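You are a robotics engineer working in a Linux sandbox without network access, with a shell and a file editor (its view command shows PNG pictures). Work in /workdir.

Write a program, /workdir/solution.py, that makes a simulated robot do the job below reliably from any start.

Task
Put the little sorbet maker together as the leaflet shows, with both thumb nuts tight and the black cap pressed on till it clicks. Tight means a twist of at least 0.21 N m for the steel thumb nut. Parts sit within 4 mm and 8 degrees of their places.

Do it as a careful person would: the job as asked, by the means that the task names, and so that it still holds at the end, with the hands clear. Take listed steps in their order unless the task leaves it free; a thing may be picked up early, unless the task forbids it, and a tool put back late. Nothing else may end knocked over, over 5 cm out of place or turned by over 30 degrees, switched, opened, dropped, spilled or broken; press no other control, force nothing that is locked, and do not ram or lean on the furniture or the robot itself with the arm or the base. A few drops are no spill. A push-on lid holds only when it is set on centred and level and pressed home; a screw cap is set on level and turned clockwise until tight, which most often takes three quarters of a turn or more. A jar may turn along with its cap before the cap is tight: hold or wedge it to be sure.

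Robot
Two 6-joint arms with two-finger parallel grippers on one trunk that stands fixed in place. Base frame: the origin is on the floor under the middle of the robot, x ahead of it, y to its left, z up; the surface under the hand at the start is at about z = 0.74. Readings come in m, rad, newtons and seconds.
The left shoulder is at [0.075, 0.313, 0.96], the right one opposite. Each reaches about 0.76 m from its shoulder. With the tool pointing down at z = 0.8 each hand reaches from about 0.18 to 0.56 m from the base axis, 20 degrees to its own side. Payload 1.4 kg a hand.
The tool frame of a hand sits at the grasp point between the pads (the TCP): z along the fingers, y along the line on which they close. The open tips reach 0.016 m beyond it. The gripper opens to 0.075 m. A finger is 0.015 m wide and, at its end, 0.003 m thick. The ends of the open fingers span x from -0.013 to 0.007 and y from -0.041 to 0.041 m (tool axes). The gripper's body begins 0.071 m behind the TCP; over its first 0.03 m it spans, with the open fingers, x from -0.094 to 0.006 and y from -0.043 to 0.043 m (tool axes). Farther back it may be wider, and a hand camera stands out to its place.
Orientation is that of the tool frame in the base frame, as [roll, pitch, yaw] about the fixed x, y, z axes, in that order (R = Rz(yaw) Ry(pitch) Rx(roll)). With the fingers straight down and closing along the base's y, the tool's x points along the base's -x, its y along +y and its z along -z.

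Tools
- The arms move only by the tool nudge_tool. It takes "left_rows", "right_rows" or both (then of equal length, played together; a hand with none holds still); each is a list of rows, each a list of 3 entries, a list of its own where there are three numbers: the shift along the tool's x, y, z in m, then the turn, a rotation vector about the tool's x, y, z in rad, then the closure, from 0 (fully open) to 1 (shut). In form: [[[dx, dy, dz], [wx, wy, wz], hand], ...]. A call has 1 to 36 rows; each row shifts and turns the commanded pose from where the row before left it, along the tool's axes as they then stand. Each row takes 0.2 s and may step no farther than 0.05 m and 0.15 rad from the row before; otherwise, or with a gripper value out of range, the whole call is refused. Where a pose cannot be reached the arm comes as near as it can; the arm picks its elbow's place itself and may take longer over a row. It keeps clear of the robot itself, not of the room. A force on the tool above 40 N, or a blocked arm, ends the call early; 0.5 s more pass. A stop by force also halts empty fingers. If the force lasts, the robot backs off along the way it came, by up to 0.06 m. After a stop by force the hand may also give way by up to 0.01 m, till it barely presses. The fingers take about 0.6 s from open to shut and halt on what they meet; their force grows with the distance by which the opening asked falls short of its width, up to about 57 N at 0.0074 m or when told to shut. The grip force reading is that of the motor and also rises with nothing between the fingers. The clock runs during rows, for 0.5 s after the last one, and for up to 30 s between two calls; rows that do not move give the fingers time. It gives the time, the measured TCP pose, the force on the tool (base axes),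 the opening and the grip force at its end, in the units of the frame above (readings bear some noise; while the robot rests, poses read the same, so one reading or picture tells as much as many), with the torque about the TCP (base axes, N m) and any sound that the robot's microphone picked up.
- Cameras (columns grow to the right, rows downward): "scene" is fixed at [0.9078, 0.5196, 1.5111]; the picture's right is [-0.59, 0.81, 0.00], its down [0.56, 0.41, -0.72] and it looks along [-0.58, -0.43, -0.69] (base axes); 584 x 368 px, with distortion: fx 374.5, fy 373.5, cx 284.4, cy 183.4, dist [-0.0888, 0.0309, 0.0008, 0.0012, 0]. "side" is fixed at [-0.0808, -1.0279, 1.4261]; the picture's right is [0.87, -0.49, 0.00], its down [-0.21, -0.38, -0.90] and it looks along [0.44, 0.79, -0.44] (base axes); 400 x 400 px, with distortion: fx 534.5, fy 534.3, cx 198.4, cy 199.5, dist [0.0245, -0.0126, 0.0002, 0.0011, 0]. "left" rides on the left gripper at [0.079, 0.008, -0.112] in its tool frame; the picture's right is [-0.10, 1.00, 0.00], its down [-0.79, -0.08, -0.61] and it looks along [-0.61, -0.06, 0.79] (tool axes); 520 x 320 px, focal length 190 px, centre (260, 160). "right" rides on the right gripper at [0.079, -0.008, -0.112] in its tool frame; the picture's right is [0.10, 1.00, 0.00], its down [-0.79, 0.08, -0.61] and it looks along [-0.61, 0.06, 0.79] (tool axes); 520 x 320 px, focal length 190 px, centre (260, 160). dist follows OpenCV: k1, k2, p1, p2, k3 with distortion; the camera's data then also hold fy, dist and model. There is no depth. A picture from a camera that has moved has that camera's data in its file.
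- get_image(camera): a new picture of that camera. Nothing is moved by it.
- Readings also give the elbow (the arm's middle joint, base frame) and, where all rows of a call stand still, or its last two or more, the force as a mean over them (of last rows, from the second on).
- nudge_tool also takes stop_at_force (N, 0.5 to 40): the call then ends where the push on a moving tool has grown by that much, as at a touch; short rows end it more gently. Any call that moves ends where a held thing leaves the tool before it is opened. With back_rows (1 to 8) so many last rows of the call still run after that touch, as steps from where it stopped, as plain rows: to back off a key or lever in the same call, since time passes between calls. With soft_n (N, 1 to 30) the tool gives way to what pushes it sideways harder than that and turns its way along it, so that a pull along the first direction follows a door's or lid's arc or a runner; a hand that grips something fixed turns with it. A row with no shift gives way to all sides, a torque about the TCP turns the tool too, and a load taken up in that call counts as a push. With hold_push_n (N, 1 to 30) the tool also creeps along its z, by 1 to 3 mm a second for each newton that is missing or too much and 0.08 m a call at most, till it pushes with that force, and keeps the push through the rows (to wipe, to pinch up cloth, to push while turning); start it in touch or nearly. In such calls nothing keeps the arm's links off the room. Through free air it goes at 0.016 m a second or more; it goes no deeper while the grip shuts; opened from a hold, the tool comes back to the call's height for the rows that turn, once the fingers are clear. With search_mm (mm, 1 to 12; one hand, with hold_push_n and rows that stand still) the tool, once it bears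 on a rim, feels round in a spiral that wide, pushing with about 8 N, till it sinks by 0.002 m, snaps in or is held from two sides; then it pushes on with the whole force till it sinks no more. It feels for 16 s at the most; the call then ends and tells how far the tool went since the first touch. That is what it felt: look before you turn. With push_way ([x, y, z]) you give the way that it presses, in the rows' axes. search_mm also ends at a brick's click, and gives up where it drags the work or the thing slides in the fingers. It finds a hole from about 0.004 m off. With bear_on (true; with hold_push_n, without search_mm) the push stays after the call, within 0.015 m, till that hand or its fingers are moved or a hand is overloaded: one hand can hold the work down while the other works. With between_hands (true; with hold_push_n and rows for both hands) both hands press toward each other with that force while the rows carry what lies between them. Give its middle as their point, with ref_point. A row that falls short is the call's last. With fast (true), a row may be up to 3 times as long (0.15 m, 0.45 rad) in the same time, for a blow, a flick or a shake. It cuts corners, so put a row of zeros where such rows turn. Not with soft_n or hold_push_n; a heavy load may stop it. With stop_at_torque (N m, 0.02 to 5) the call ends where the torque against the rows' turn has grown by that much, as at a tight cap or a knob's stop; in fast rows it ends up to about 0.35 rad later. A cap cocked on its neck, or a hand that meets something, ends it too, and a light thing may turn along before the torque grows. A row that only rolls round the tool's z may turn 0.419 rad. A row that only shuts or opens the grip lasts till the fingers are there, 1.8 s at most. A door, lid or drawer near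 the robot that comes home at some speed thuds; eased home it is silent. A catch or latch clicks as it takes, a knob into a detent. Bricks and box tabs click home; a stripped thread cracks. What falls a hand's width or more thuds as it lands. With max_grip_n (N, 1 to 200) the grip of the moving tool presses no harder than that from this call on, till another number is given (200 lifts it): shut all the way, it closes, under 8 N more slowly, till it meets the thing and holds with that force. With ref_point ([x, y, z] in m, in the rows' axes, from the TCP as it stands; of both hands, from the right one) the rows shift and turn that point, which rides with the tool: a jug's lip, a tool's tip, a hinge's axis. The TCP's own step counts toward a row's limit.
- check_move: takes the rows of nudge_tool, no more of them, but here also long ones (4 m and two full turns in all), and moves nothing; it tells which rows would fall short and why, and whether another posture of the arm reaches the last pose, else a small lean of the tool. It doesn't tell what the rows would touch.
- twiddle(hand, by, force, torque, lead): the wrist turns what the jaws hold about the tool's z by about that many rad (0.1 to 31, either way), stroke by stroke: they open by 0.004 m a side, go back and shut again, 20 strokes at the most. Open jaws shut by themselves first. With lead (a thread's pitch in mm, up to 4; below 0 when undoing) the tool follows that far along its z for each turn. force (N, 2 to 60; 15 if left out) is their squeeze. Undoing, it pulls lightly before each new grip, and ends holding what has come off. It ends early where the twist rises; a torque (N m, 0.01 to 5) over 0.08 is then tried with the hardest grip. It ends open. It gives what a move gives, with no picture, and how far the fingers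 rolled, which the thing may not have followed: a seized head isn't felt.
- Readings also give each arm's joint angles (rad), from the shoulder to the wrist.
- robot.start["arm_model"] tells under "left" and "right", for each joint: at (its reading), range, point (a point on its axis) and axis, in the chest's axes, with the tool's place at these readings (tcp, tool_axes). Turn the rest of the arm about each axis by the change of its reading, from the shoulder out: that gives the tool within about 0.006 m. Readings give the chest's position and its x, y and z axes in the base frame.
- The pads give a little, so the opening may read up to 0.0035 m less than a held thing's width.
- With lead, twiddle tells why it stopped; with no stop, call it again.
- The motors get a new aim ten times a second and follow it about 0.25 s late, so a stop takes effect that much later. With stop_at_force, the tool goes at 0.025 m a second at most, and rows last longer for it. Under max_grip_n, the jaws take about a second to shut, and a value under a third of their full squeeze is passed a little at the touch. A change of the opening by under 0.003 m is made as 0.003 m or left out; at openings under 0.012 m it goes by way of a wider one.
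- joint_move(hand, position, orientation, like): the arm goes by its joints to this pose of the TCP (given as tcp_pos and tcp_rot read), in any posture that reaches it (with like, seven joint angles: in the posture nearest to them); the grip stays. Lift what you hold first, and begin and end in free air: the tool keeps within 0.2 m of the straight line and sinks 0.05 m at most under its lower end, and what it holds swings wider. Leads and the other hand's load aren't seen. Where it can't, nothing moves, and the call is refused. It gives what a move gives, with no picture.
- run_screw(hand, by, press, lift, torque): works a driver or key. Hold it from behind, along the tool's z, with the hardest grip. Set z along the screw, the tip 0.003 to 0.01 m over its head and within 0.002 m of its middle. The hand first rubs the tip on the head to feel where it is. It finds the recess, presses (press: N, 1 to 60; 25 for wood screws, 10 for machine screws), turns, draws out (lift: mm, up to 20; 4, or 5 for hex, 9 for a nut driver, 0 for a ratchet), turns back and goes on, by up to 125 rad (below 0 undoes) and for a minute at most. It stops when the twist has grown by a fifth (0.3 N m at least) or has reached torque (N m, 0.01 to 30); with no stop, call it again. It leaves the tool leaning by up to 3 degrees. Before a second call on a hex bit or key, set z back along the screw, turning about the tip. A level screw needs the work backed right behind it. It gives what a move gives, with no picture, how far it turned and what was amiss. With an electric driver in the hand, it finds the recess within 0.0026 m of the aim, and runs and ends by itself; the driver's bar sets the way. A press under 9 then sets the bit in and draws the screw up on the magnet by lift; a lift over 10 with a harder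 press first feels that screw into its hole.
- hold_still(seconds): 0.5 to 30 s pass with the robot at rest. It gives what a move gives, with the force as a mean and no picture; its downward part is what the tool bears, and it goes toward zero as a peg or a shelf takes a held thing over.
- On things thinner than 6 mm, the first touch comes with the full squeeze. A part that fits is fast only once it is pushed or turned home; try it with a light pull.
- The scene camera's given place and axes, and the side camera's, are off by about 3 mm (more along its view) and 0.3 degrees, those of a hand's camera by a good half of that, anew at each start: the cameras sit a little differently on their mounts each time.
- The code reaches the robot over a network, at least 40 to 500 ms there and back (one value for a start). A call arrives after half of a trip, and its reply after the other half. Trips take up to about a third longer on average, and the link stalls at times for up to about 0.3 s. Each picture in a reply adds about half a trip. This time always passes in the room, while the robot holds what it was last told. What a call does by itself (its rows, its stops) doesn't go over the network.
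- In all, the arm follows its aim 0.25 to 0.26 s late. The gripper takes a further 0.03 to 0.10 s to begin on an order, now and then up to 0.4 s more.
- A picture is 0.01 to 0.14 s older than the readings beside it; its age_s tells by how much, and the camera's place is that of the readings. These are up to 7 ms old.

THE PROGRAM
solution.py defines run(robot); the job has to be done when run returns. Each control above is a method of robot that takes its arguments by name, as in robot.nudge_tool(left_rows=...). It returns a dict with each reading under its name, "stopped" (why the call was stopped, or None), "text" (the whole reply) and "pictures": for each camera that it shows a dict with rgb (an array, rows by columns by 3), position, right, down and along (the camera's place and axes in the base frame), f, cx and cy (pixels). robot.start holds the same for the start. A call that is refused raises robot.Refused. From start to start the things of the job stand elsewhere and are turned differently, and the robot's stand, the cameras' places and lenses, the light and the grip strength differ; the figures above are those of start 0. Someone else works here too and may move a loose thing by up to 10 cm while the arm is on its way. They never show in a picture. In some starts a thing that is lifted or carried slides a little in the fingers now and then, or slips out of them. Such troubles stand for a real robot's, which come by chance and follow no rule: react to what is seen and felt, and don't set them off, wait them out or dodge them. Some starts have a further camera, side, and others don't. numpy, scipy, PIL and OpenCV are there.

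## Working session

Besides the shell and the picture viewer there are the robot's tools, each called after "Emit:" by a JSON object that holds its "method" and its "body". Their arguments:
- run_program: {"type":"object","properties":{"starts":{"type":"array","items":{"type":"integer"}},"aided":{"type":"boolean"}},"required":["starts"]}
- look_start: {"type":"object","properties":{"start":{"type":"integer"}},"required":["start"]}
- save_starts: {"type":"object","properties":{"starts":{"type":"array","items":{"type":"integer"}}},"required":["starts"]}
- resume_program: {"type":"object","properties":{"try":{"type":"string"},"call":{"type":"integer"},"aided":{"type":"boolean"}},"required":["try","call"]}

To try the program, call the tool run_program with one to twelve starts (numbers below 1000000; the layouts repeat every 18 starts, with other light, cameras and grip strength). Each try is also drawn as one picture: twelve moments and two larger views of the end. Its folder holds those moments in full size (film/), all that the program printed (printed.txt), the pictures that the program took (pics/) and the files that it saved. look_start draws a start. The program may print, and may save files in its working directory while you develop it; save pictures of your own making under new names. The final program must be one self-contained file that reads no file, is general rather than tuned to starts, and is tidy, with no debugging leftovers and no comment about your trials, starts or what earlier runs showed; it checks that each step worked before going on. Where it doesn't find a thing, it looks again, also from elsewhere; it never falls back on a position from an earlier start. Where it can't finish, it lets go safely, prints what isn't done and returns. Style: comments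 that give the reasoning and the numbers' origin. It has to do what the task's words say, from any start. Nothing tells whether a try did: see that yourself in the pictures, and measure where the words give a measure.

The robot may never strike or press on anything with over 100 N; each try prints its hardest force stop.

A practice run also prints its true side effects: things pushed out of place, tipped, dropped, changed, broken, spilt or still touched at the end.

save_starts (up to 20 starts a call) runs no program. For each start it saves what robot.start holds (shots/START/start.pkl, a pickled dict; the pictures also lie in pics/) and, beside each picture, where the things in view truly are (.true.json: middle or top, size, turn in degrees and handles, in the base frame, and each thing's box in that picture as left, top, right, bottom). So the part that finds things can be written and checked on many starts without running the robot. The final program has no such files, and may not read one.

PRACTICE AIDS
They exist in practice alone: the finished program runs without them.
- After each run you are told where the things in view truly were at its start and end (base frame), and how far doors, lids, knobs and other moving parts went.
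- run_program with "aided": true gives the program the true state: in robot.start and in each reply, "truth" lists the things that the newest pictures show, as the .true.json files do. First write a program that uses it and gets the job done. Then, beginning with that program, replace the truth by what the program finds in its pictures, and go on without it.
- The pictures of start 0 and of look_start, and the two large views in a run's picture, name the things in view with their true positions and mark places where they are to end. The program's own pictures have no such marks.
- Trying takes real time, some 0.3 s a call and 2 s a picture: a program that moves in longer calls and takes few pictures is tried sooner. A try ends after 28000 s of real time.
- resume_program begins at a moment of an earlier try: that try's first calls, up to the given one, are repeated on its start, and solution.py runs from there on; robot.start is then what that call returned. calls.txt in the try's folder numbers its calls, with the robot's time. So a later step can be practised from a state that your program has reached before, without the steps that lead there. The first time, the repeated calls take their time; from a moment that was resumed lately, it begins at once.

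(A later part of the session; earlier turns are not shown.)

```bash
cd /workdir; cat src/d_view.py src/e_shape.py src/f_parts.py
```

```text
# ----------------------------------------------------------------------------
# Pictures of the hand cameras, and the calibration of the arms from them.
# ----------------------------------------------------------------------------
# A finger in slices from its tip: z, from x, to x, thickness (tool frame, mm).
FINGER = np.array([[16, -5, 1, 3], [0, -14, 7, 7], [-55, -64, 13, 25], [-69, -94, 13, 27]]) * MM


def gripper_corners(opening):
    """Corners of the two fingers and of the gripper's body (tool frame)."""
    finger = np.array([[x, opening / 2 + y, z] for z, *xs, thick in FINGER for x in xs for y in (0, thick)])
    body = np.array(list(itertools.product([-0.094, 0.01], [-0.043, 0.043], [-0.069, -0.105])))
    return [finger, finger * [1, -1, 1], body]


GREEN, RED, BLACK = range(3)
# What the calibration leaves unexplained in a picture's pose (m, rad): in its own postures, and in far other ones.
VIEW_SPREAD = np.array([0.4 * MM] * 3 + [0.0008] * 3)
LOOSE_VIEW = np.array([2.5 * MM] * 3 + [0.008] * 3)


class View:
    """A picture of a hand's camera, with the state of the arm when it was taken."""

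    def __init__(self, arm, picture):
        self.arm, self.rgb, self.f = arm, picture["rgb"], picture["f"]
        # Array indices count from the middle of the first pixel.
        self.centre = np.array([picture["cx"], picture["cy"]]) - 0.5
        self.reading = camera_pose(picture)
        self.skew = difference(self.reading, forward(arm.side, arm.q) @ camera_mount(arm.side))
        self.q, self.play, self.opening = arm.angles(self.reading), arm.play.copy(), arm.opening
        self.rest = np.zeros(6)
        self.place(self.rest)
        self.spread, self.blockers = VIEW_SPREAD, []
        self.clear = cv2.erode(self.free_mask(4), np.ones((5, 5)), borderValue=0)
        # Lightness and colour; the colour counts extra, as green on grey differs in little else.
        smooth = cv2.GaussianBlur(self.rgb.astype(np.float32), (0, 0), 0.6)
        self.colour = cv2.cvtColor(smooth, cv2.COLOR_RGB2YCrCb) * np.float32([1, 1.5, 1.5])
        # How green, red and black each pixel is, up to 255. Wood has under 2.2 times as much red as green.
        r, g, b = np.moveaxis(smooth, 2, 0)
        tints = 14 * (g - r) / (r + g + 20) - 0.7, 8 * (r - 2.2 * g) / (r + g + b + 20) - 0.25, 2.5 - smooth.max(2) / 35
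        self.tints = np.uint8(255 * np.clip(np.dstack(tints), 0, 1))
        self.faint = 5.0        # step in colour per pixel at which an edge counts half
        self.field = cv2.GaussianBlur(edge_field(self.colour, self.faint) * (self.clear > 0)[..., None], (0, 0), 0.8)

    def place(self, rest):
        """Set the camera's pose from the calibration and a small rest beyond it."""
        self.frames = self.arm.true_frames(self.q, self.play)
        self.camera = moved(self.frames[6] @ self.arm.mount(), rest)
        self.tool = self.camera @ inv(self.arm.mount())

    def set_camera(self, camera):
        self.rest = difference(camera, self.frames[6] @ self.arm.mount())
        self.place(self.rest)

    def by_errors(self):
        """Derivative of the camera's pose by the arm's calibration unknowns."""
        position, R = self.camera[:3, 3], self.tool[:3, :3]
        joints = jacobian(self.frames, position)
        foot = carried(position - SHOULDER[self.arm.side])
        return np.hstack([joints, joints * gravity_torque(self.frames), foot, np.kron(np.eye(2), R)])

    def project(self, points):
        """Pixels and depths of points in the base frame."""
        c = (points - self.camera[:3, 3]) @ self.camera[:3, :3]
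        return c[..., :2] / np.maximum(c[..., 2:], 1e-3) * self.f + self.centre, c[..., 2]

    def rays(self, pixels):
        c = np.concatenate([(pixels - self.centre) / self.f, np.ones(pixels.shape[:-1] + (1,))], -1)
        return unit(c @ self.camera[:3, :3].T)

    def by_point(self, points):
        """Derivative of the pixels by the points: shape (n, 2, 3)."""
        R = self.camera[:3, :3]
        c = (points - self.camera[:3, 3]) @ R
        z = np.maximum(c[:, 2], 1e-3)[:, None, None]
        return self.f / z * (R.T[None, :2] - c[:, :2, None] / z * R[:, 2])

    def free_mask(self, margin):
        """Nonzero where the hand's own gripper does not cover the picture."""
        mask = np.full(self.rgb.shape[:2], 255, np.uint8)
        for corners in gripper_corners(self.opening):
            pixels = self.project(apply(self.tool, corners))[0]
            cv2.fillConvexPoly(mask, cv2.convexHull(np.round(pixels).astype(np.int32)), 0)
        mask[280:, 150:370] = 0     # the wrist behind the body
        return cv2.erode(mask, cv2.getStructuringElement(cv2.MORPH_ELLIPSE, (2 * margin + 1,) * 2))


def find_features(view):
    sift = cv2.SIFT_create(1500, contrastThreshold=0.02, enable_precise_upscale=True)
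    keys, codes = sift.detectAndCompute(cv2.cvtColor(view.rgb, cv2.COLOR_RGB2GRAY), view.free_mask(9))
    return np.array([key.pt for key in keys]), np.sqrt(codes / codes.sum(1, keepdims=True))


def match_features(a, b, features_a, features_b, gate):
    """Index pairs of like features whose rays pass each other within gate (rad)."""
    (pixels_a, codes_a), (pixels_b, codes_b) = features_a, features_b
    rays_a, rays_b = a.rays(pixels_a), b.rays(pixels_b)
    base = unit(b.camera[:3, 3] - a.camera[:3, 3])
    possible = ((np.abs(unit(np.cross(base, rays_a)) @ rays_b.T) < gate) & (rays_a @ rays_b.T > 0.5)
                & ((rays_a @ base)[:, None] - rays_b @ base > -gate))
    cost = np.where(possible, 2 - 2 * codes_a @ codes_b.T, 4)
    best, second = np.partition(cost, 1, axis=1)[:, :2].T
    partner = cost.argmin(1)
    i = np.flatnonzero((best < 0.64 * second) & (best < 0.22) & (cost.argmin(0)[partner] == np.arange(len(cost))))
    j = partner[i]
    if gate > 0.05:
        # While the poses are still degrees off, the pairs must agree among themselves.
        if len(i) < 15:
            return i[:0], j[:0]
        _, agree = cv2.findEssentialMat((pixels_a[i] - a.centre) / a.f, (pixels_b[j] - b.centre) / b.f, np.eye(3),
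                                        cv2.USAC_ACCURATE, 0.999, 0.8 / a.f)
        keep = agree[:, 0] > 0 if agree is not None and agree.sum() >= 12 else np.zeros(len(i), bool)
        i, j = i[keep], j[keep]
    return i, j


def feature_tracks(views, features, gate):
    """Features that show the same point: view index, point index and pixel of each."""
    starts = np.cumsum([0] + [len(pixels) for pixels, _ in features])
    links = [np.zeros((0, 2), int)]
    for m, n in itertools.combinations(range(len(views)), 2):
        if views[m].camera[:3, 2] @ views[n].camera[:3, 2] > 0.4:
            i, j = match_features(views[m], views[n], features[m], features[n], gate)
            links.append(np.c_[i + starts[m], j + starts[n]])
    links = np.vstack(links)
    graph = sparse.coo_matrix((np.ones(len(links)), links.T), shape=(starts[-1],) * 2)
    count, point = connected_components(graph, directed=False)
    view = np.repeat(np.arange(len(views)), np.diff(starts))
    size = np.bincount(point)
    distinct = np.bincount(np.unique(point * len(views) + view) // len(views), minlength=count)
    keep = (size[point] >= 2) & (distinct[point] == size[point])
    return view[keep], np.unique(point[keep], return_inverse=True)[1], np.vstack([f[0] for f in features])[keep]


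def feature_equations(views, tracks, scale):
    """Normal equations for the cameras' poses, the points triangulated and taken out."""
    view, point, pixels = tracks
    count = point.max() + 1
    origin = np.array([v.camera[:3, 3] for v in views])[view]

    def per_point(values):
        total = np.zeros((count,) + values.shape[1:])
        np.add.at(total, point, values)
        return total

    rays, miss, by_point = np.zeros((len(view), 3)), np.zeros((len(view), 2)), np.zeros((len(view), 2, 3))
    for k, v in enumerate(views):
        rays[view == k] = v.rays(pixels[view == k])
    across = np.eye(3) - rays[:, :, None] * rays[:, None]
    points = np.linalg.solve(per_point(across) + 1e-7 * np.eye(3), per_point(across @ origin[..., None]))[..., 0]
    depth = np.zeros(len(view))
    for repeat in range(3):
        for k, v in enumerate(views):
            own = view == k
            seen, depth[own] = v.project(points[point[own]])
            miss[own], by_point[own] = seen - pixels[own], v.by_point(points[point[own]])
        in_front = per_point(1.0 * ((depth < 0.08) | (depth > 20)))[point] == 0
        weight = in_front / (1 + (miss ** 2).sum(1) / scale ** 2) ** 2 / 0.3 ** 2
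        weighted = np.swapaxes(by_point, 1, 2) * weight[:, None, None]
        spread = np.linalg.inv(per_point(weighted @ by_point) + 0.01 * np.eye(3))
        step = -(spread @ per_point(weighted @ miss[..., None]))[..., 0]
        if repeat < 2:
            points += step
    miss += (by_point @ step[point][..., None])[..., 0]
    by_camera = np.concatenate([-by_point, np.cross(by_point, (points[point] - origin)[:, None])], 2)
    weighted = np.swapaxes(by_camera, 1, 2) * weight[:, None, None]
    coupling = np.zeros((len(views), 6, count, 3))
    coupling[view, :, point, :] = weighted @ by_point
    coupling = coupling.reshape(-1, count, 3)
    H = -np.einsum("apj,pjk->apk", coupling, spread).reshape(len(coupling), -1) @ coupling.reshape(len(coupling), -1).T
    g = np.zeros(6 * len(views))
    for k in range(len(views)):
        own, block = view == k, slice(6 * k, 6 * k + 6)
        H[block, block] += (weighted[own] @ by_camera[own]).sum(0)
        g[block] = (weighted[own] @ miss[own][..., None]).sum(0)[:, 0]
    return H, g


# The spread of a body's pose when it stands on the table.
STANDING = np.array([0.05, 0.05, 0.5 * MM, 0.003, 0.003, 0.5])


def adjust(arms, views, H, g, bodies=()):
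    """One step of the arms' error models, from normal equations for the cameras and for bodies on the table."""
    size, count = len(ERROR_MEAN) * len(arms), len(views)
    A = np.hstack([np.zeros((len(g), size)), np.eye(len(g))])
    for k, view in enumerate(views):
        first = len(ERROR_MEAN) * arms.index(view.arm)
        A[6 * k:6 * k + 6, first:first + len(ERROR_MEAN)] = view.by_errors()
    standing = [difference(b.pose, upright([*b.position[:2], TABLE], heading(b.pose))) for b in bodies]
    off = np.concatenate([arm.errors - ERROR_MEAN for arm in arms] + [view.rest for view in views] + standing)
    stiffness = np.concatenate([ERROR_SPREAD] * len(arms) + [VIEW_SPREAD] * count + [STANDING] * len(bodies)) ** -2
    step = -np.linalg.solve(A.T @ H @ A + np.diag(stiffness), A.T @ g + stiffness * off)
    for arm, change in zip(arms, np.split(step[:size], len(arms))):
        arm.errors = arm.errors + change
    changes = step[size:].reshape(-1, 6)
    for view, change in zip(views, changes):
        view.rest = view.rest + change
        view.place(view.rest)
    for body, change in zip(bodies, changes[count:]):
        body.pose = moved(body.pose, change)


def calibrate(arms, views):
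    """Fit both arms' error models to the features that the pictures share; returns these."""
    for arm in arms:
        arm.skew = np.mean([view.skew for view in views if view.arm is arm], 0)
    for view in views:
        view.q = view.arm.angles(view.reading)
        view.place(view.rest)
    features = [find_features(view) for view in views]
    # The first matches allow for the 6 degrees by which the readings may be off.
    for gate, scales in ((0.14, (8, 6, 4, 3, 2, 1.5, 1, 1)), (0.008, (1, 0.8, 0.8, 0.8))):
        tracks = feature_tracks(views, features, gate)
        if len(tracks[0]) < 50:
            raise Trouble("the pictures show too little to calibrate the arms")
        for scale in scales:
            adjust(arms, views, *feature_equations(views, tracks, scale))
    return tracks


def level(arms, views, tracks, bodies):
    """Calibrate on, with bodies that stand on the table; that also makes the table level, at its nominal height."""
    for reach in (2, 1.5, 1, 1):
        # The shapes are a few tenths of a millimetre off all over, so their many edges count less.
        H, g = (0.03 * part for part in edge_equations(views, bodies, (), reach))
        by_features, pull = feature_equations(views, tracks, 0.8)
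        H[:len(pull), :len(pull)] += by_features
        g[:len(pull)] += pull
        adjust(arms, views, H, g, bodies)

# ----------------------------------------------------------------------------
# Shapes: the edges that a picture should show of a thing, and what it hides.
# ----------------------------------------------------------------------------
class Shape:
    """A thing made of turned and prismatic pieces; sizes are given in mm."""

    def __init__(self, name, spacing=1.5, folds=0):
        self.name, self.spacing = name, spacing * MM
        self.folds = folds      # how often it looks the same in a full turn; 0 if it is round
        self.points, self.tangents = np.zeros((0, 3)), np.zeros((0, 3))
        self.walls, self.discs, self.blocks, self.pinches, self.spots = [], [], [], [], {}
        self.low, self.high = np.full(3, np.inf), np.full(3, -np.inf)

    def add(self, points, tangents):
        self.points = np.vstack([self.points, points])
        self.tangents = np.vstack([self.tangents, np.broadcast_to(tangents, points.shape)])
        return self.cover(points)

    def cover(self, points):
        self.low, self.high = np.minimum(self.low, points.min(0)), np.maximum(self.high, points.max(0))
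        return self

    @property
    def middle(self):
        return (self.low + self.high) / 2

    def shares(self, length):
        n = max(2, round(length / self.spacing))
        return (np.arange(n) + 0.5) / n

    def edge(self, a, b):
        a, b = np.array(a) * MM, np.array(b) * MM
        return self.add(a + np.outer(self.shares(norm(b - a)), b - a), unit(b - a))

    def outline(self, corners, z):
        for a, b in zip(corners, np.roll(corners, -1, 0)):
            self.edge([*a, z], [*b, z])
        return self

    def circle(self, radius, z, at=(0, 0)):
        angle = 2 * np.pi * self.shares(2 * np.pi * radius * MM)
        ring = np.c_[np.cos(angle), np.sin(angle), 0 * angle]
        return self.add((radius * ring + [*at, z]) * MM, np.cross(EZ, ring))

    def turned(self, profile, at=(0, 0), smooth=()):
        """A piece turned about z from (radius, z) points; smooth ones show no edge."""
        for i, (radius, z) in enumerate(profile):
            if radius > 0 and i not in smooth:
                self.circle(radius, z, at)
        for (r0, z0), (r1, z1) in itertools.pairwise(np.array(profile) * MM):
            (self.discs if z0 == z1 else self.walls).append((np.array([*at, 0]) * MM, r0, z0, r1, z1))
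        return self

    def prism(self, corners, z0, z1):
        self.outline(corners, z0).outline(corners, z1)
        for corner in corners:
            self.edge([*corner, z0], [*corner, z1])
        return self.block(np.array([[*corner, z] for corner in corners for z in (z0, z1)]) * MM)

    def box(self, x, y, z):
        return self.prism(rectangle(x, y), *z)

    def block(self, corners):
        """A convex piece (m) that hides things but adds no edges."""
        self.blocks.append(np.unique(ConvexHull(corners).equations.round(6), axis=0))
        return self.cover(corners)

    def slab(self, x, y, z):
        return self.block(np.array(list(itertools.product(x, y, z))) * MM)

    def paint(self, tint, spots):
        """Spots inside the thing that show this tint from every side."""
        self.spots[tint] = np.array(spots) * MM
        return self

    def skin(self):
        """Points about a centimetre apart on the edges and round walls."""
        ring = np.array([[np.cos(a), np.sin(a), 0] for a in np.arange(0, 360, 15) * DEG])
        points = np.vstack([self.points] + [at + (r0 + (r1 - r0) * s) * ring + (z0 + (z1 - z0) * s) * EZ
                                            for at, r0, z0, r1, z1 in self.walls for s in np.linspace(0, 1, 10)])
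        return points[np.unique(np.floor(points / 0.012), axis=0, return_index=True)[1]]

    def pinch(self, centre, axes, width, cost=0.0):
        """A place to grip: its middle, the lines on which the fingers may close there, and its width."""
        for axis in np.atleast_2d(axes):
            self.pinches.append((np.array(centre) * MM, axis, width * MM, cost))
        return self

    def edges_from(self, eye):
        """Sharp edges and the outlines of round walls as seen from eye (own frame)."""
        points, tangents = [self.points], [self.tangents]
        for at, r0, z0, r1, z1 in self.walls:
            x, y, z = eye - at
            share = (r0 + (r1 - r0) * (z - z0) / (z1 - z0)) / np.hypot(x, y)
            if z1 > z0 and abs(share) < 1:
                for angle in np.arctan2(y, x) + np.arccos(share) * np.array([-1, 1]):
                    out = np.array([np.cos(angle), np.sin(angle), 0])
                    a, b = at + r0 * out + z0 * EZ, at + r1 * out + z1 * EZ
                    points.append(a + np.outer(self.shares(norm(b - a)), b - a))
                    tangents.append(np.broadcast_to(unit(b - a), points[-1].shape))
        return np.vstack(points), np.vstack(tangents)

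    def hides(self, eye, points):
        """Which points lie behind this shape as seen from eye (own frame)."""
        ray = points - eye
        end = 1 - 1.2 * MM / norm(ray)      # a point on the surface does not hide itself
        hidden = np.zeros(len(points), bool)
        with np.errstate(divide="ignore", invalid="ignore"):
            for at, r0, z0, r1, z1 in self.walls:
                e, slope = eye - at, (r1 - r0) / (z1 - z0)
                radius = r0 + slope * (e[2] - z0)
                a = ray[:, 0] ** 2 + ray[:, 1] ** 2 - (slope * ray[:, 2]) ** 2
                b = ray[:, :2] @ e[:2] - radius * slope * ray[:, 2]
                root = np.sqrt(b * b - a * (e[:2] @ e[:2] - radius ** 2))
                for t in ((-b - root) / a, (-b + root) / a):
                    z = e[2] + t * ray[:, 2]
                    hidden |= (t > 0) & (t < end) & ((z - z0) * (z - z1) < 0)
            for at, r0, z, r1, _ in self.discs:
                t = (z - eye[2]) / ray[:, 2]
                radius = norm((eye - at + t[:, None] * ray)[:, :2])
                hidden |= (t > 0) & (t < end) & ((radius - r0) * (radius - r1) < 0)
            for faces in self.blocks:
                speed = ray @ faces[:, :3].T
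                t = -(faces[:, :3] @ eye + faces[:, 3] + 0.1 * MM) / speed
                hidden |= np.where(speed < 0, t, 0).max(1) < np.minimum(np.where(speed >= 0, t, 1).min(1), end)
        return hidden

    def distance(self, points):
        """Distance of points (own frame) from the surface; below zero inside a block."""
        least = np.full(len(points), np.inf)
        for at, r0, z0, r1, z1 in self.walls + self.discs:
            r, z = np.hypot(points[:, 0] - at[0], points[:, 1] - at[1]) - r0, points[:, 2] - z0
            t = np.clip((r * (r1 - r0) + z * (z1 - z0)) / ((r1 - r0) ** 2 + (z1 - z0) ** 2), 0, 1)
            least = np.minimum(least, np.hypot(r - t * (r1 - r0), z - t * (z1 - z0)))
        for faces in self.blocks:
            least = np.minimum(least, (faces[:, :3] @ points.T + faces[:, 3:]).max(0))
        return least


def rectangle(x, y):
    """Corners from two ranges; a single number is a width about zero."""
    (x0, x1), (y0, y1) = ((-v / 2, v / 2) if np.isscalar(v) else v for v in (x, y))
    return np.array([[x0, y0], [x1, y0], [x1, y1], [x0, y1]])


def hexagon(across_flats):
    angle = np.arange(6) * 60 * DEG
    return across_flats / np.sqrt(3) * np.c_[np.cos(angle), np.sin(angle)]


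class Body:
    """A shape at a pose.

    For a fit it also has the pose at which it is expected (in the frame of its base, if it rides
    on one) and the spread (m, rad; base axes) that it may have about that.
    """

    def __init__(self, shape, pose, spread=None, expected=None, base=None):
        self.shape, self.pose, self.spread = shape, pose, spread
        self.expected, self.base = pose if expected is None else expected, base
        self.score = self.seen = 0.0
        self.lost = False       # whether it has to be looked for anew

    @property
    def position(self):
        return self.pose[:3, 3]


def in_sight(view, points, bodies):
    """Which points are in the picture and hidden neither by bodies nor by a hand."""
    pixels, depth = view.project(points)
    keep = (depth > 0.02) & (sample(view.clear, pixels) > 252)
    eye = view.camera[:3, 3]
    rays = unit(points - eye)
    for body in [*bodies, *view.blockers]:
        # Only rays that pass through the ball round a body need the exact test.
        middle = apply(body.pose, body.shape.middle) - eye
        near = keep & (middle @ middle - np.maximum(rays @ middle, 0) ** 2 < norm(body.shape.high - body.shape.low) ** 2 / 4)
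        if near.any():
            back = inv(body.pose)
            keep[near] = ~body.shape.hides(apply(back, eye), apply(back, points[near]))
    return keep


def visible_edges(view, body, others):
    """Edge points of body in sight: points, pixels, normals in the picture, weights."""
    points, tangents = body.shape.edges_from(apply(inv(body.pose), view.camera[:3, 3]))
    points, tangents = apply(body.pose, points), tangents @ body.pose[:3, :3].T
    keep = in_sight(view, points, [body, *others])
    points, pixels = points[keep], view.project(points[keep])[0]
    along = (view.by_point(points) @ tangents[keep][..., None])[..., 0]
    # Points that crowd in the picture tell no more than one every 3 pixels would.
    weights = np.minimum(norm(along) * body.shape.spacing / 3, 1)
    return points, pixels, unit(along)[:, ::-1] * [1, -1], weights


def sample(image, pixels):
    """Bilinear look-up; zero outside the picture."""
    flat = pixels.reshape(-1, 2).astype(np.float32)
    grid = np.pad(flat, ((0, -len(flat) % 1024 or 1024), (0, 0))).reshape(-1, 1024, 2)
    values = cv2.remap(image, grid, None, cv2.INTER_LINEAR)
    return values.reshape(-1, *image.shape[2:])[:len(flat)].reshape(pixels.shape[:-1] + image.shape[2:])


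# ----------------------------------------------------------------------------
# The parts, measured (mm) by fitting these shapes to close pictures of them.
# Each has its origin under its axis and z up, as it is to sit in the end.
# ----------------------------------------------------------------------------
TABLE = 0.74
STUD_X, STUD_TOP = 98, 197


def pail_shape():
    pail = Shape("pail", 2.5, folds=2)
    pail.turned([(0, 0), (71, 0), (83, 141), (74, 141), (63, 14), (0, 14)], smooth=[4])
    for radius, z in ((73, 16), (74, 31), (80.5, 106), (81.5, 120)):     # the two hoops
        pail.circle(radius, z)
    pail.turned([(51, 14), (51, 30), (43.3, 30), (43.3, 14)], smooth=[0, 3])    # the ring for the can
    for side in (1, -1):
        pail.box(sorted((80 * side, 113 * side)), 28.5, (159, 172))
        pail.box(sorted((80 * side, 88 * side)), 28, (87, 159))
        pail.turned([(4, 172), (4, STUD_TOP - 0.5), (0, STUD_TOP - 0.5)], at=(STUD_X * side, 0))
    return pail.paint(GREEN, [(x, y, 166) for x in (-106, -87, 87, 106) for y in (-9, 9)])


def dasher_shape():
    dasher = Shape("dasher", folds=2).turned([(5.9, 6), (5.9, 165), (0, 165)], smooth=[0])
    dasher.box(9, 9, (165, 185)).turned([(3.4, 185), (3.4, 196), (0, 196)])
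    dasher.box(73, 6, (0, 6)).box(6, 73, (0, 6))
    for side in (1, -1):
        blade = sorted((24.2 * side, 35.9 * side))
        dasher.box(blade, 6.3, (8, 103)).box(6.3, blade, (8, 67))
    return dasher


def bridge_shape():
    bridge = Shape("bridge", 2, folds=2).box(224, 30, (0, 12))
    for x, radius in ((-STUD_X, 4.9), (0, 7), (STUD_X, 4.9)):
        bridge.circle(radius, 0, (x, 0)).circle(radius, 12, (x, 0))
    return bridge.paint(GREEN, [(x, y, 8) for x in (-80, -55, -25, 25, 55, 80) for y in (-7, 7)])


def crank_shape():
    crank = Shape("crank", 1.2, folds=1).box(24, 24, (0, 18)).box((12, 73.5), 13.7, (11, 17))
    crank.outline(rectangle(10, 10), 0).outline(rectangle(10, 10), 18)
    crank.paint(GREEN, [(-8, 0, 9), (0, 8, 9), (0, -8, 9), (20, 0, 14), (35, 0, 14)])
    crank.paint(RED, [(66, 0, z) for z in (32, 40, 48, 56)])
    return crank.turned([(5.5, 17), (11, 34.5), (11, 57), (6, 66), (0, 66)], at=(66, 0), smooth=[1])


def bench_shape():
    """The fixed board for the small parts, and what stands round it and must be left alone."""
    bench = Shape("bench", 4, folds=1).box((-160, 30), 250, (0, 8))
    for x, y, top in (((-20, 20), (55, 65), 20), ((-20, 20), (-65, -55), 20), ((-82, -42), (-42, -32), 19)):
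        bench.box(x, y, (8, top))
    bench.box((-172, -122), (190, 480), (0, 8)).circle(68, 4, (-27, 256)).edge((67, -270, 0), (67, 150, 0))
    # The other kit's roof, column and small parts, and the other leaflets, which lean toward the robot.
    for x, y, top in (((-97, 43), (186, 326), 36), ((-164, -130), (202, 234), 94), ((-165, -129), (245, 480), 40),
                      ((67, 300), (-750, -272), 268), ((67, 300), (152, 650), 268)):
        bench.slab(x, y, (0, top))
    # Our leaflet leans back.
    bench.block(np.array([(x, y, z) for y in (-272, 152) for x, z in ((67, 0), (255, 268), (300, 268), (300, 0))]) * MM)
    return bench


BENCH, PAIL, DASHER, BRIDGE, CRANK = bench_shape(), pail_shape(), dasher_shape(), bridge_shape(), crank_shape()
BOARD = Shape("board", 2, folds=1).box((-160, 30), 250, (0, 8))
CAN = Shape("can", 2).turned([(0, 0), (42, 0), (42, 135), (40, 135), (40, 4), (0, 4)], smooth=[4])
LID = Shape("lid").turned([(0, 0), (38.5, 0), (38.5, 7), (46, 7), (46, 10.5), (14, 10.5), (14, 27), (6.7, 27),
                           (6.7, 0)], smooth=[2, 8])
NUT = Shape("nut", 1, folds=6).prism(hexagon(25), 7, 18).turned([(4, 0), (9, 0), (9, 7)]).circle(4, 18)
CAP = Shape("cap", 1).turned([(0, 0), (10.9, 0), (10.9, 16), (0, 20)]).paint(BLACK, grid([5, 5, 0], 5) + [0, 0, 10])


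def level_axes(step, end=180):
    angle = np.arange(0, end, step) * DEG
    return np.c_[np.cos(angle), np.sin(angle), 0 * angle]


# The can is wider than the gripper opens, so it is taken by its wall. A higher cost marks a less firm hold.
CAN.pinch((41, 0, 124), EX, 2)
DASHER.pinch((0, 0, 154), level_axes(15), 12)
LID.pinch((0, 0, 20), EX, 28)
BRIDGE.pinch((0, 0, 7), EY, 30).pinch((0, 0, 6), EZ, 12, cost=3)
CRANK.pinch((0, 0, 11), EY, 24).pinch((66, 0, 46), level_axes(15), 22, cost=6).pinch((0, 0, 9), EZ, 18, cost=6)
# On the corners that the pictures show of a nut the fingers close to 25 mm and hold flat; on its sides, only to 28.
NUT.pinch((0, 0, 13), EX, 28.9).pinch((0, 0, 12.5), EY, 28.9, cost=3)
CAP.pinch((0, 0, 10), EX, 22)
```

```bash
cd /workdir; cat src/g_fit.py src/h_find.py src/h_plan.py
```

```text
# ----------------------------------------------------------------------------
# Fitting shapes to pictures. Most parts are bright steel that mirrors the room,
# so only edges count, whichever side of them is the lighter.
# ----------------------------------------------------------------------------
def edge_offsets(view, pixels, normals, reach):
    """For each point the likeliest edge across it: its offset (px) and strength (0 to 1)."""
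    steps = np.arange(-np.ceil(2.5 * reach + 1.5), np.ceil(2.5 * reach + 1.5) + 0.1, 0.5)
    sideways = np.array([-1.0, 0, 1])[:, None, None, None] * (normals[:, ::-1] * [1, -1])[:, None]
    profile = sample(view.colour, pixels[:, None] + steps[:, None] * normals[:, None] + sideways).mean(0)
    slope, steps = norm(profile[:, 2:] - profile[:, :-2]), steps[2:-2]
    before, middle, after = slope[:, :-2], slope[:, 1:-1], slope[:, 2:]
    strength = middle ** 2 / (middle ** 2 + view.faint ** 2) * ((middle > before) & (middle >= after))
    # A strong edge has a weak halo beside it, which must not be taken for one.
    strength *= np.minimum(1, 2 * middle / (maximum_filter1d(middle, 11, axis=1) + 1e-6)) ** 2
    pick = np.arange(len(pixels)), (strength * np.exp(-0.5 * (steps / reach) ** 2)).argmax(1)
    fine = 0.25 * (after - before)[pick] / np.maximum((2 * middle - before - after)[pick], 1e-6)
    return steps[pick[1]] + np.clip(fine, -0.25, 0.25), strength[pick]


def edge_equations(views, bodies, others, reach):
    """Normal equations for the poses of the cameras and then of the bodies.

    Each body gets a score (the share of its edges that is seen where it should
    be) and the number of its edge points in sight.
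    """
    size = 6 * (len(views) + len(bodies))
    H, g = np.zeros((size, size)), np.zeros(size)
    for i, body in enumerate(bodies, len(views)):
        found = body.seen = 0.0
        for k, view in enumerate(views):
            points, pixels, normals, weights = visible_edges(view, body, [b for b in (*bodies, *others) if b is not body])
            if len(points) == 0:
                continue
            # A view that is only planned has no picture; it is taken to show what it should.
            planned = view.colour is None
            offset, strength = (0 * weights, 0.7) if planned else edge_offsets(view, pixels, normals, reach)
            found += weights @ (strength * np.exp(-0.5 * (offset / 0.7) ** 2))
            body.seen += weights.sum()
            weights = weights * strength / (1 + (offset / reach) ** 2) ** 2 / (0.5 * reach) ** 2
            by_point = (normals[:, None] @ view.by_point(points))[:, 0]
            J = np.c_[-by_point, -np.cross(points - view.camera[:3, 3], by_point),
                      by_point, np.cross(points - body.position, by_point)]
            index = np.r_[6 * k:6 * k + 6, 6 * i:6 * i + 6]
            H[np.ix_(index, index)] += J.T * weights @ J
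            g[index] -= J.T @ (weights * offset)
        body.score = found / (body.seen + 3)
    return H, g


def prior_equations(views, bodies, rests):
    """Normal equations that hold the cameras and the bodies to where they are expected."""
    J, misses = np.eye(6 * (len(views) + len(bodies))), list(rests)
    for i, body in enumerate(bodies, len(views)):
        misses.append(difference(body.pose, body.base.pose @ body.expected if body.base else body.expected))
        if body.base:
            k = len(views) + bodies.index(body.base)
            J[6 * i:6 * i + 6, 6 * k:6 * k + 6] = -carried(body.position - body.base.position)
    weighted = J.T / np.concatenate([item.spread for item in (*views, *bodies)]) ** 2
    return weighted @ J, weighted @ np.concatenate(misses)


def fit(views, bodies, others=(), reaches=(3, 2, 1.5, 1, 1, 0.8), trust=1.0):
    """Move the bodies till their edges, which count by trust, lie on those in the pictures.

    The cameras may give a little too; returns their poses.
    """
    rests = np.zeros((len(views), 6))
    for reach in reaches:
        (H, g), (stiffness, pull) = edge_equations(views, bodies, others, reach), prior_equations(views, bodies, rests)
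        steps = -np.linalg.solve(trust * H + stiffness, trust * g + pull).reshape(-1, 6)
        rests += steps[:len(views)]
        for view, rest in zip(views, rests):
            view.place(view.rest + rest)
        for body, step in zip(bodies, steps[len(views):]):
            body.pose = moved(body.pose, step)
    cameras = [view.camera for view in views]
    for view in views:
        view.place(view.rest)
    return cameras


def edge_field(colour, faint):
    """Edge strength times (cos, sin) of twice the edge normal's angle; clutter averages out in it."""
    gx, gy = (cv2.Sobel(colour, cv2.CV_32F, *order, scale=1 / 8) for order in ((1, 0), (0, 1)))
    xx, yy, xy = (cv2.transform(product, np.ones((1, 3))) for product in (gx * gx, gy * gy, gx * gy))
    return np.dstack([xx - yy, 2 * xy]) / (cv2.dilate(xx + yy, np.ones((3, 3))) + faint ** 2)[..., None]


def doubled(normals):
    return np.c_[normals[:, 0] ** 2 - normals[:, 1] ** 2, 2 * normals[:, 0] * normals[:, 1]]


def search(views, shape, poses, shifts, others=()):
    """Try each pose with each shift (base axes); returns the best pose and its score."""
    scores = np.zeros((len(poses), len(shifts)))
    for score, pose in zip(scores, poses):
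        total = 3.0
        for view in views:
            points, pixels, normals, weights = visible_edges(view, Body(shape, pose), others)
            if len(points) < 5:
                continue
            # Over a small range the outline only moves in the picture, so one map serves all shifts.
            middle = points.mean(0)
            moves = view.project(middle + shifts)[0] - view.project(middle)[0]
            margin = min(int(np.abs(moves).max()) + 2, 60)
            low = np.floor(pixels.min(0)).astype(int)
            template = np.zeros((*(pixels.max(0) - low + 2).astype(int)[::-1], 2), np.float32)
            np.add.at(template, tuple(np.round(pixels - low).astype(int).T[::-1]), weights[:, None] * doubled(normals))
            size = np.array(template.shape[1::-1]) + 2 * margin
            window = cv2.warpAffine(view.field, np.c_[np.eye(2), margin - low], size, flags=cv2.INTER_NEAREST)
            score += sample(cv2.matchTemplate(window, template, cv2.TM_CCORR), moves + margin)
            total += weights.sum()
        score /= total
    i, k = np.unravel_index(scores.argmax(), scores.shape)
    return shift(shifts[k]) @ poses[i], scores[i, k]


class Plan:
    """The pictures laid over each other on level planes. An edge shows sharply only at its true height."""
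    CELL, LAYER = 2 * MM, 3 * MM
    BORDER = 65     # empty cells all round, for shapes that stick out of the plan

    def __init__(self, views, low, high):
        self.views, self.layers = views, {}
        self.low, self.size = np.array(low), np.ceil((np.array(high) - low) / self.CELL).astype(int)

    def layer(self, k):
        """At the height k * LAYER, maps (per cent) of level edges in 4 directions, of upright edges and of the tints.

        An edge that runs square to a map's direction counts below zero in it.
        """
        if k in self.layers:
            return self.layers[k]
        size, corner = self.size, np.r_[self.low, k * self.LAYER]
        total, count = np.zeros((6, *size[::-1]), np.float32), np.zeros(size[::-1], np.float32)
        for view in self.views:
            away = corner - view.camera[:3, 3]
            x, y = np.meshgrid(*(np.float32(away[i] + self.CELL * np.arange(size[i])) for i in (0, 1)), sparse=True)
            R = view.camera[:3, :3]
            lens = np.array([[view.f, 0, view.centre[0]], [0, view.f, view.centre[1]], [0, 0, 1]])
            warp = lens @ R.T @ np.c_[self.CELL * EX, self.CELL * EY, away]
            colour, tints, clear = (cv2.warpPerspective(image, warp, size, flags=cv2.WARP_INVERSE_MAP | cv2.INTER_LINEAR)
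                                    for image in (view.colour, view.tints, view.clear))
            # Steep views from near count most; what lies behind the camera does not count.
            squared, height = x * x + y * y + np.float32(1e-4), float(max(-away[2], 1e-3))
            weight = height / (squared + (height ** 2 + 0.01)) ** 1.5 * (clear > 252)
            weight *= float(R[0, 2]) * x + float(R[1, 2]) * y > 0.03 + height * R[2, 2]
            cos, sin = np.moveaxis(edge_field(colour, view.faint), 2, 0) * weight
            # An upright edge points away from the spot under the camera.
            total[:3] += [cos, sin, ((y * y - x * x) * cos - 2 * x * y * sin) / squared]
            total[3:] += np.moveaxis(tints, 2, 0) * (weight / 255)
            count += weight
        cos, sin, *others = (cv2.GaussianBlur(100 * t / (count + 3), (0, 0), 0.7) for t in total)
        maps = np.int8(np.round([cos, 0.707 * (cos + sin), sin, 0.707 * (sin - cos), *others]))
        self.layers[k] = np.pad(maps, ((0, 0), (self.BORDER,) * 2, (self.BORDER,) * 2))
        return self.layers[k]

    def scan(self, shape, poses, others, count):
        """Slide the poses (given at x = y = 0) over the plan; returns the likeliest few free places."""
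        best, which = np.zeros(self.size[::-1], np.float32), np.zeros(self.size[::-1], int)
        for i, pose in enumerate(poses):
            eye = apply(inv(pose), pose[:3, 3] + [-0.4, 0, 1])
            points, tangents = shape.edges_from(eye)
            keep = ~shape.hides(eye, points)
            points, tangents = points[keep], tangents[keep] @ pose[:3, :3].T
            # Directions 4 to 7 are square to 0 to 3; then come upright edges and the tints.
            steep = np.abs(tangents[:, 2]) > 0.8
            maps = np.where(steep, 8, np.round(np.arctan2(tangents[:, 0], -tangents[:, 1]) / np.pi * 8).astype(int) % 8)
            # Signs of each kind must show, or any straight line on the table would pass for a part.
            kinds = [(points[own], maps[own], own.mean() ** 0.5)
                     for own in (steep, ~steep & ((maps + 2) % 8 < 4), ~steep & ((maps + 2) % 8 >= 4)) if own.any()]
            kinds += [(spots, np.full(len(spots), 9 + tint), 0.4) for tint, spots in shape.spots.items()]
            score = 0
            for points, maps, weight in kinds:
                picks = np.unique(np.linspace(0, len(points) - 1, 60).astype(int))
                cells = np.round(apply(pose, points[picks]) / [self.CELL, self.CELL, self.LAYER]).astype(int)
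                total = np.zeros(self.size[::-1], np.int16)
                for (x, y, k), m in zip(cells + [self.BORDER, self.BORDER, 0], maps[picks]):
                    window = self.layer(k)[m - 4 * (m >= 4), y:y + self.size[1], x:x + self.size[0]]
                    (np.subtract if 4 <= m < 8 else np.add)(total, window, out=total)
                score = score + weight * cv2.log(np.maximum(total, 0) / np.float32(100 * len(picks)) + np.float32(0.03))
            score = np.exp(score / sum(weight for *_, weight in kinds))
            which[score > best] = i
            best = np.maximum(best, score)
        y, x = np.nonzero(best == cv2.dilate(best, np.ones((9, 9))))
        places = (shift(*(self.low + self.CELL * np.array([x[k], y[k]])), 0) @ poses[which[y[k], x[k]]]
                  for k in np.argsort(-best[y, x])[:500])
        return list(itertools.islice((pose for pose in places if has_room(shape, pose, others)), count))


def has_room(shape, pose, others):
    """Whether a shape's middle keeps out of the other things."""
    middle = apply(pose, shape.points.mean(0, keepdims=True))
    return all(other.shape.distance(apply(inv(other.pose), middle))[0] > 2 * MM for other in others)


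def tinted(views, body):
    """How well the tint that shows least is seen where the body should have it (0 to 1)."""
    shares = [1.0]
    for tint, spots in body.shape.spots.items():
        pixels = [view.project(apply(body.pose, spots))[0] for view in views]
        clear = np.array([sample(view.clear, p) for view, p in zip(views, pixels)]) / 255
        seen = np.array([sample(view.tints, p)[:, tint] for view, p in zip(views, pixels)]) / 255
        shares.append((clear * seen).sum() / (clear.sum() + 0.1))
    return min(shares)


def best_views(views, body, others, count):
    """The views that show most of a body."""
    shown = [visible_edges(view, body, others)[3].sum() for view in views]
    return [views[k] for k in np.argsort(shown)[::-1][:count] if shown[k] > 3]


def refine(views, shape, pose, others, reach=0.006, turn=0.0):
    """The body that fits best within about reach (m) and turn (rad) of pose."""
    views = best_views(views, Body(shape, pose), others, 7)
    middle = shift(shape.middle)
    turns = grid([turn, turn, turn * (shape.folds > 0)], max(turn, 1e-3))
    poses = [pose @ moved(middle, np.r_[0, 0, 0, t]) @ inv(middle) for t in turns]
    pose, _ = search(views, shape, poses, grid([reach] * 3, max(reach / 8, MM)), others)
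    body = Body(shape, pose, [0.004] * 3 + [0.1] * 3)
    fit(views, [body], others)
    return body


# ----------------------------------------------------------------------------
# Finding a part anywhere on the table.
# ----------------------------------------------------------------------------
def resting(shape, step, leans, floors):
    """Poses in all headings (step in degrees), for each lean (pitch, roll) and floor (mm over the table)."""
    poses = []
    for pitch, roll in leans:
        lean = spin(1, pitch * DEG) @ spin(0, roll * DEG)
        lean = shift(-apply(lean, shape.middle)) @ lean
        folds = (shape.folds or 360) if pitch == roll == 0 else 1
        poses += [upright([0, 0, TABLE + floor * MM - apply(lean, shape.points)[:, 2].min()], yaw * DEG) @ lean
                  for floor in floors for yaw in np.arange(0, 360 / folds, step)]
    return poses


def likely_poses(shape):
    """The usual poses of a shape, then the rarer ones. Small parts may lie on the board (8 mm) or lean on a rib."""
    tipped = [(30, 0), (60, 0), (0, 60), (90, 0), (0, 90), (120, 0), (180, 0)]
    if shape is BENCH:
        return [[upright([0, 0, TABLE], yaw * DEG) @ shift(-BOARD.middle * [1, 1, 0]) for yaw in range(-3, 4)]]
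    if shape is PAIL:
        return [resting(shape, 3, [(0, 0)], [0])]
    if shape is BRIDGE:
        return [resting(shape, 2, [(0, 0)], [0, 8, 20]) + resting(shape, 2, [(0, 22)], [8]),
                resting(shape, 2, [(0, 22), (3, 0), (0, 90)], [0, 12])]
    if shape is CRANK:
        return [resting(shape, 5, [(8, 0), (16, 0)], [0, 8]) + resting(shape, 5, [(0.1, 0)], [8]), resting(shape, 5, [(0, 88), (0, -88), (-40, 180)], [0, 8])]
    if shape in (NUT, CAP):
        return [resting(shape, 12, [(0, 0)], [0, 8]), resting(shape, 18, tipped, [0, 8])]
    return [resting(shape, 6, [(0, 0)], [0]), resting(shape, 4, [(0, 180)] + [(0, roll) for roll in (90, 80)], [0])]


def merit(views, body, others):
    """How well a fitted body explains the pictures; one that floats or is sunk in the table is no find."""
    floor = apply(body.pose, body.shape.points)[:, 2].min() - TABLE
    if body.shape in (BENCH, PAIL, CAN, LID, DASHER):
        floor /= 5      # these are found before the table's height is known well
    highest = 0.022 if body.shape in (BRIDGE, CRANK) else 0.011
    misplaced = max(-0.002 - floor, floor - highest, 0) / 0.004
    tint = tinted(best_views(views, body, others, 7), body)
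    return body.score * min(1, 0.3 + tint) * np.exp(-misplaced ** 2)


# Over 18 layouts, true finds had a merit above this and false ones one below it.
SURE = {BENCH: 0.48, PAIL: 0.5, CAN: 0.46, DASHER: 0.5, LID: 0.65, BRIDGE: 0.68, CRANK: 0.55, NUT: 0.61, CAP: 0.58}


def find(plan, shape, others):
    """The body of this shape that the plan's pictures show best, with its merit as its score."""
    def tried(pose, turn):
        body = refine(plan.views, shape, pose, others, turn=turn)
        body.score = merit(plan.views, body, others) * has_room(shape, body.pose, others)
        return body

    best = Body(shape, shift(0, 0, -1))
    for poses in likely_poses(shape):
        places = plan.scan(BOARD if shape is BENCH else shape, poses, others, 2 if shape is PAIL else 6)
        found = [tried(pose, 0.0) for pose in places]
        found.sort(key=lambda body: -body.score)
        if found and found[0].score < SURE[shape] + 0.05 and shape not in (BENCH, PAIL):
            found += [tried(body.pose, 0.2) for body in found[:2]]
        best = max([best, *found], key=lambda body: body.score)
        if best.score > SURE[shape]:
            break
    return best

# ----------------------------------------------------------------------------
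# Keeping clear of things. The arm is a set of balls: rows of x, y, z, radius.
# ----------------------------------------------------------------------------
FAR = 0.04          # clearance beyond this is not told apart
# The trunk's beam, its mast and the two arms' feet, as check_move shows them, with 8 mm to spare.
TRUNK = Shape("trunk").slab((-300, 158), (-545, 545), (0, 860)).slab((-200, -10), (-85, 85), (0, 2000))
for _y in (-300, 300):
    TRUNK.slab((0, 116), (_y - 56, _y + 56), (800, 1008))
WRIST_MOTOR = np.outer([0.035, 0.064], EZ)     # the motor of the wrist's yaw stands out along its axis
OTHER_ARM_GAP = 0.04    # the robot stops an arm that comes this near the other


def hand_balls(opening):
    """The fingers as points, then the gripper's body, its motor and the camera on its rod (tool frame)."""
    balls = []
    for z in np.r_[16, 11, 6, 0, -7:-70:-10.3] * MM:
        x0, x1, thick = (np.interp(-z, -FINGER[:, 0], FINGER[:, k]) for k in (1, 2, 3))
        # Far from the tips an error in the hand's lean tells more, so they get some room.
        balls += [[x, side * (opening / 2 + y), z, max(-0.06 * z, 0)] for side in (1, -1) for y in (0, thick)
                  for x in np.linspace(x0, x1, 2 + int((x1 - x0) / 0.016))]
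    balls += [[x, y, -0.087, 0.023] for x in np.linspace(-0.078, -0.006, 4) for y in (-0.028, 0, 0.028)]
    balls += [[-0.044, 0, z, 0.038] for z in (-0.115, -0.14, -0.166)]
    balls += [[x, 0, -0.125, 0.014] for x in (0, 0.02, 0.04, 0.06)] + [[0.084, 0, -0.12, 0.026]]
    return np.array(balls)


def link_centres(frames, first, count):
    """Points along the link that starts at a joint."""
    share = np.linspace(0, 1, count)[:, None]
    return frames[..., first, None, :3, 3] * (1 - share) + frames[..., first + 1, None, :3, 3] * share


def arm_balls(frames, hand):
    """Centres and radii of the hand's balls and then of the wrist's, the forearm's and the upper arm's."""
    links = [apply(frames[..., 4, :, :], WRIST_MOTOR), link_centres(frames, 3, 3), link_centres(frames, 2, 8),
             link_centres(frames, 1, 8)]
    return np.concatenate([apply(frames[..., 6, :, :], hand[:, :3])] + links, -2), np.r_[hand[:, 3], [0.042] * 21]


def gap_to(bodies, centres, radii, table=True):
    """The least gap between balls (..., n, 3) and bodies or the table."""
    gaps = np.minimum(centres[..., 2] - TABLE * table - radii, FAR)
    reach = np.broadcast_to(radii, gaps.shape)
    for body in bodies:
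        back = inv(body.pose)
        own = (centres.reshape(-1, 3) @ back[:3, :3].T + back[:3, 3]).reshape(centres.shape)
        near = np.maximum(body.shape.low - own, own - body.shape.high).max(-1) < reach + FAR
        if near.any():
            gaps[near] = np.minimum(gaps[near], body.shape.distance(own[near]) - reach[near])
    return gaps.min(-1)


class Room:
    """The space that one arm has, among some bodies and the other arm in some postures."""

    def __init__(self, arm, bodies, opening, carried=None, other=None):
        self.arm, self.bodies = arm, bodies
        self.hand = hand_balls(opening)
        if carried is not None:
            self.hand = np.vstack([np.c_[carried, np.zeros(len(carried))], self.hand])
        self.other = other

    def gap(self, q):
        """Clearance (m) of each posture in q; below zero where it collides."""
        q = np.atleast_2d(q)
        if len(q) == 0:
            return np.zeros(0)
        centres, radii = arm_balls(self.arm.true_frames(q, 0.0), self.hand)
        gaps = gap_to(self.bodies, centres[:, :-8], (radii + 0.005 * (radii > 0.01))[:-8])
        # The robot judges its own body by its readings.
        frames = joint_frames(self.arm.side, q)
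        centres = arm_balls(frames, self.hand)[0]
        gaps = np.minimum(gaps, gap_to([Body(TRUNK, np.eye(4))], centres[:, :-8], radii[:-8]) + 0.008)
        # Only the hand's outlying parts can meet the own arm.
        tips = np.linalg.norm(self.hand[:, :3] - [-0.044, 0, -0.166], axis=1) > 0.11
        some = np.flatnonzero(tips)[::-3]
        own = norm(centres[:, some, None] - centres[:, None, -16:]) - radii[some, None] - radii[-16:]
        gaps = np.minimum(gaps, own.min((1, 2)))
        if self.other is not None:
            some = np.flatnonzero((radii > 0.01) | (np.arange(len(radii)) % 8 == 0))
            low, high = centres.min((0, 1)) - 0.15, centres.max((0, 1)) + 0.15
            for centre, radius in zip(*self.other):
                if np.all((centre > low) & (centre < high)):
                    apart = (norm(centres[:, some] - centre) - radii[some]).min(1) - radius
                    gaps = np.minimum(gaps, apart - OTHER_ARM_GAP + 0.005)
        return gaps

    def route(self, start, goal, rng, wanted=0.018):
        """Joint corners of a clear way, by two random trees grown toward each other."""
        ends = np.array([start, goal])
        end_gaps = self.gap(ends)

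        def clear(a, b):
            # Near a tight start or goal the way may be as tight as they are.
            path = np.linspace(a, b, 2 + int(np.abs(b - a).max() / 0.025))
            needed = (end_gaps - 0.002 + 0.03 * np.abs(path[:, None] - ends).max(2)).min(1)
            return np.all(self.gap(path) >= np.minimum(needed, wanted))

        if clear(start, goal):
            return [goal]
        trees = [[[start]], [[goal]]]   # each node is kept as the way that leads to it
        for attempt in range(1500):
            mine, theirs = trees[attempt % 2], trees[1 - attempt % 2]
            sample_q = np.clip(start + rng.random() * (goal - start) + rng.normal(0, 0.45, 6), Q_MIN + 0.1, Q_MAX - 0.1)
            way = min(mine, key=lambda w: norm(w[-1] - sample_q))
            q = way[-1] + (sample_q - way[-1]) * min(1, rng.uniform(0.15, 0.7) / norm(sample_q - way[-1]))
            if not clear(way[-1], q):
                continue
            mine.append(way + [q])
            rest = min(theirs, key=lambda w: norm(w[-1] - q))
            if clear(q, rest[-1]):
                corners = mine[-1] + rest[::-1] if attempt % 2 == 0 else rest + mine[-1][::-1]
                short = [0]
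                while short[-1] < len(corners) - 1:
                    short.append(next(k for k in range(len(corners) - 1, short[-1], -1)
                                      if k == short[-1] + 1 or clear(corners[short[-1]], corners[k])))
                return [corners[k] for k in short[1:]]
        raise Trouble("no clear way was found")
```

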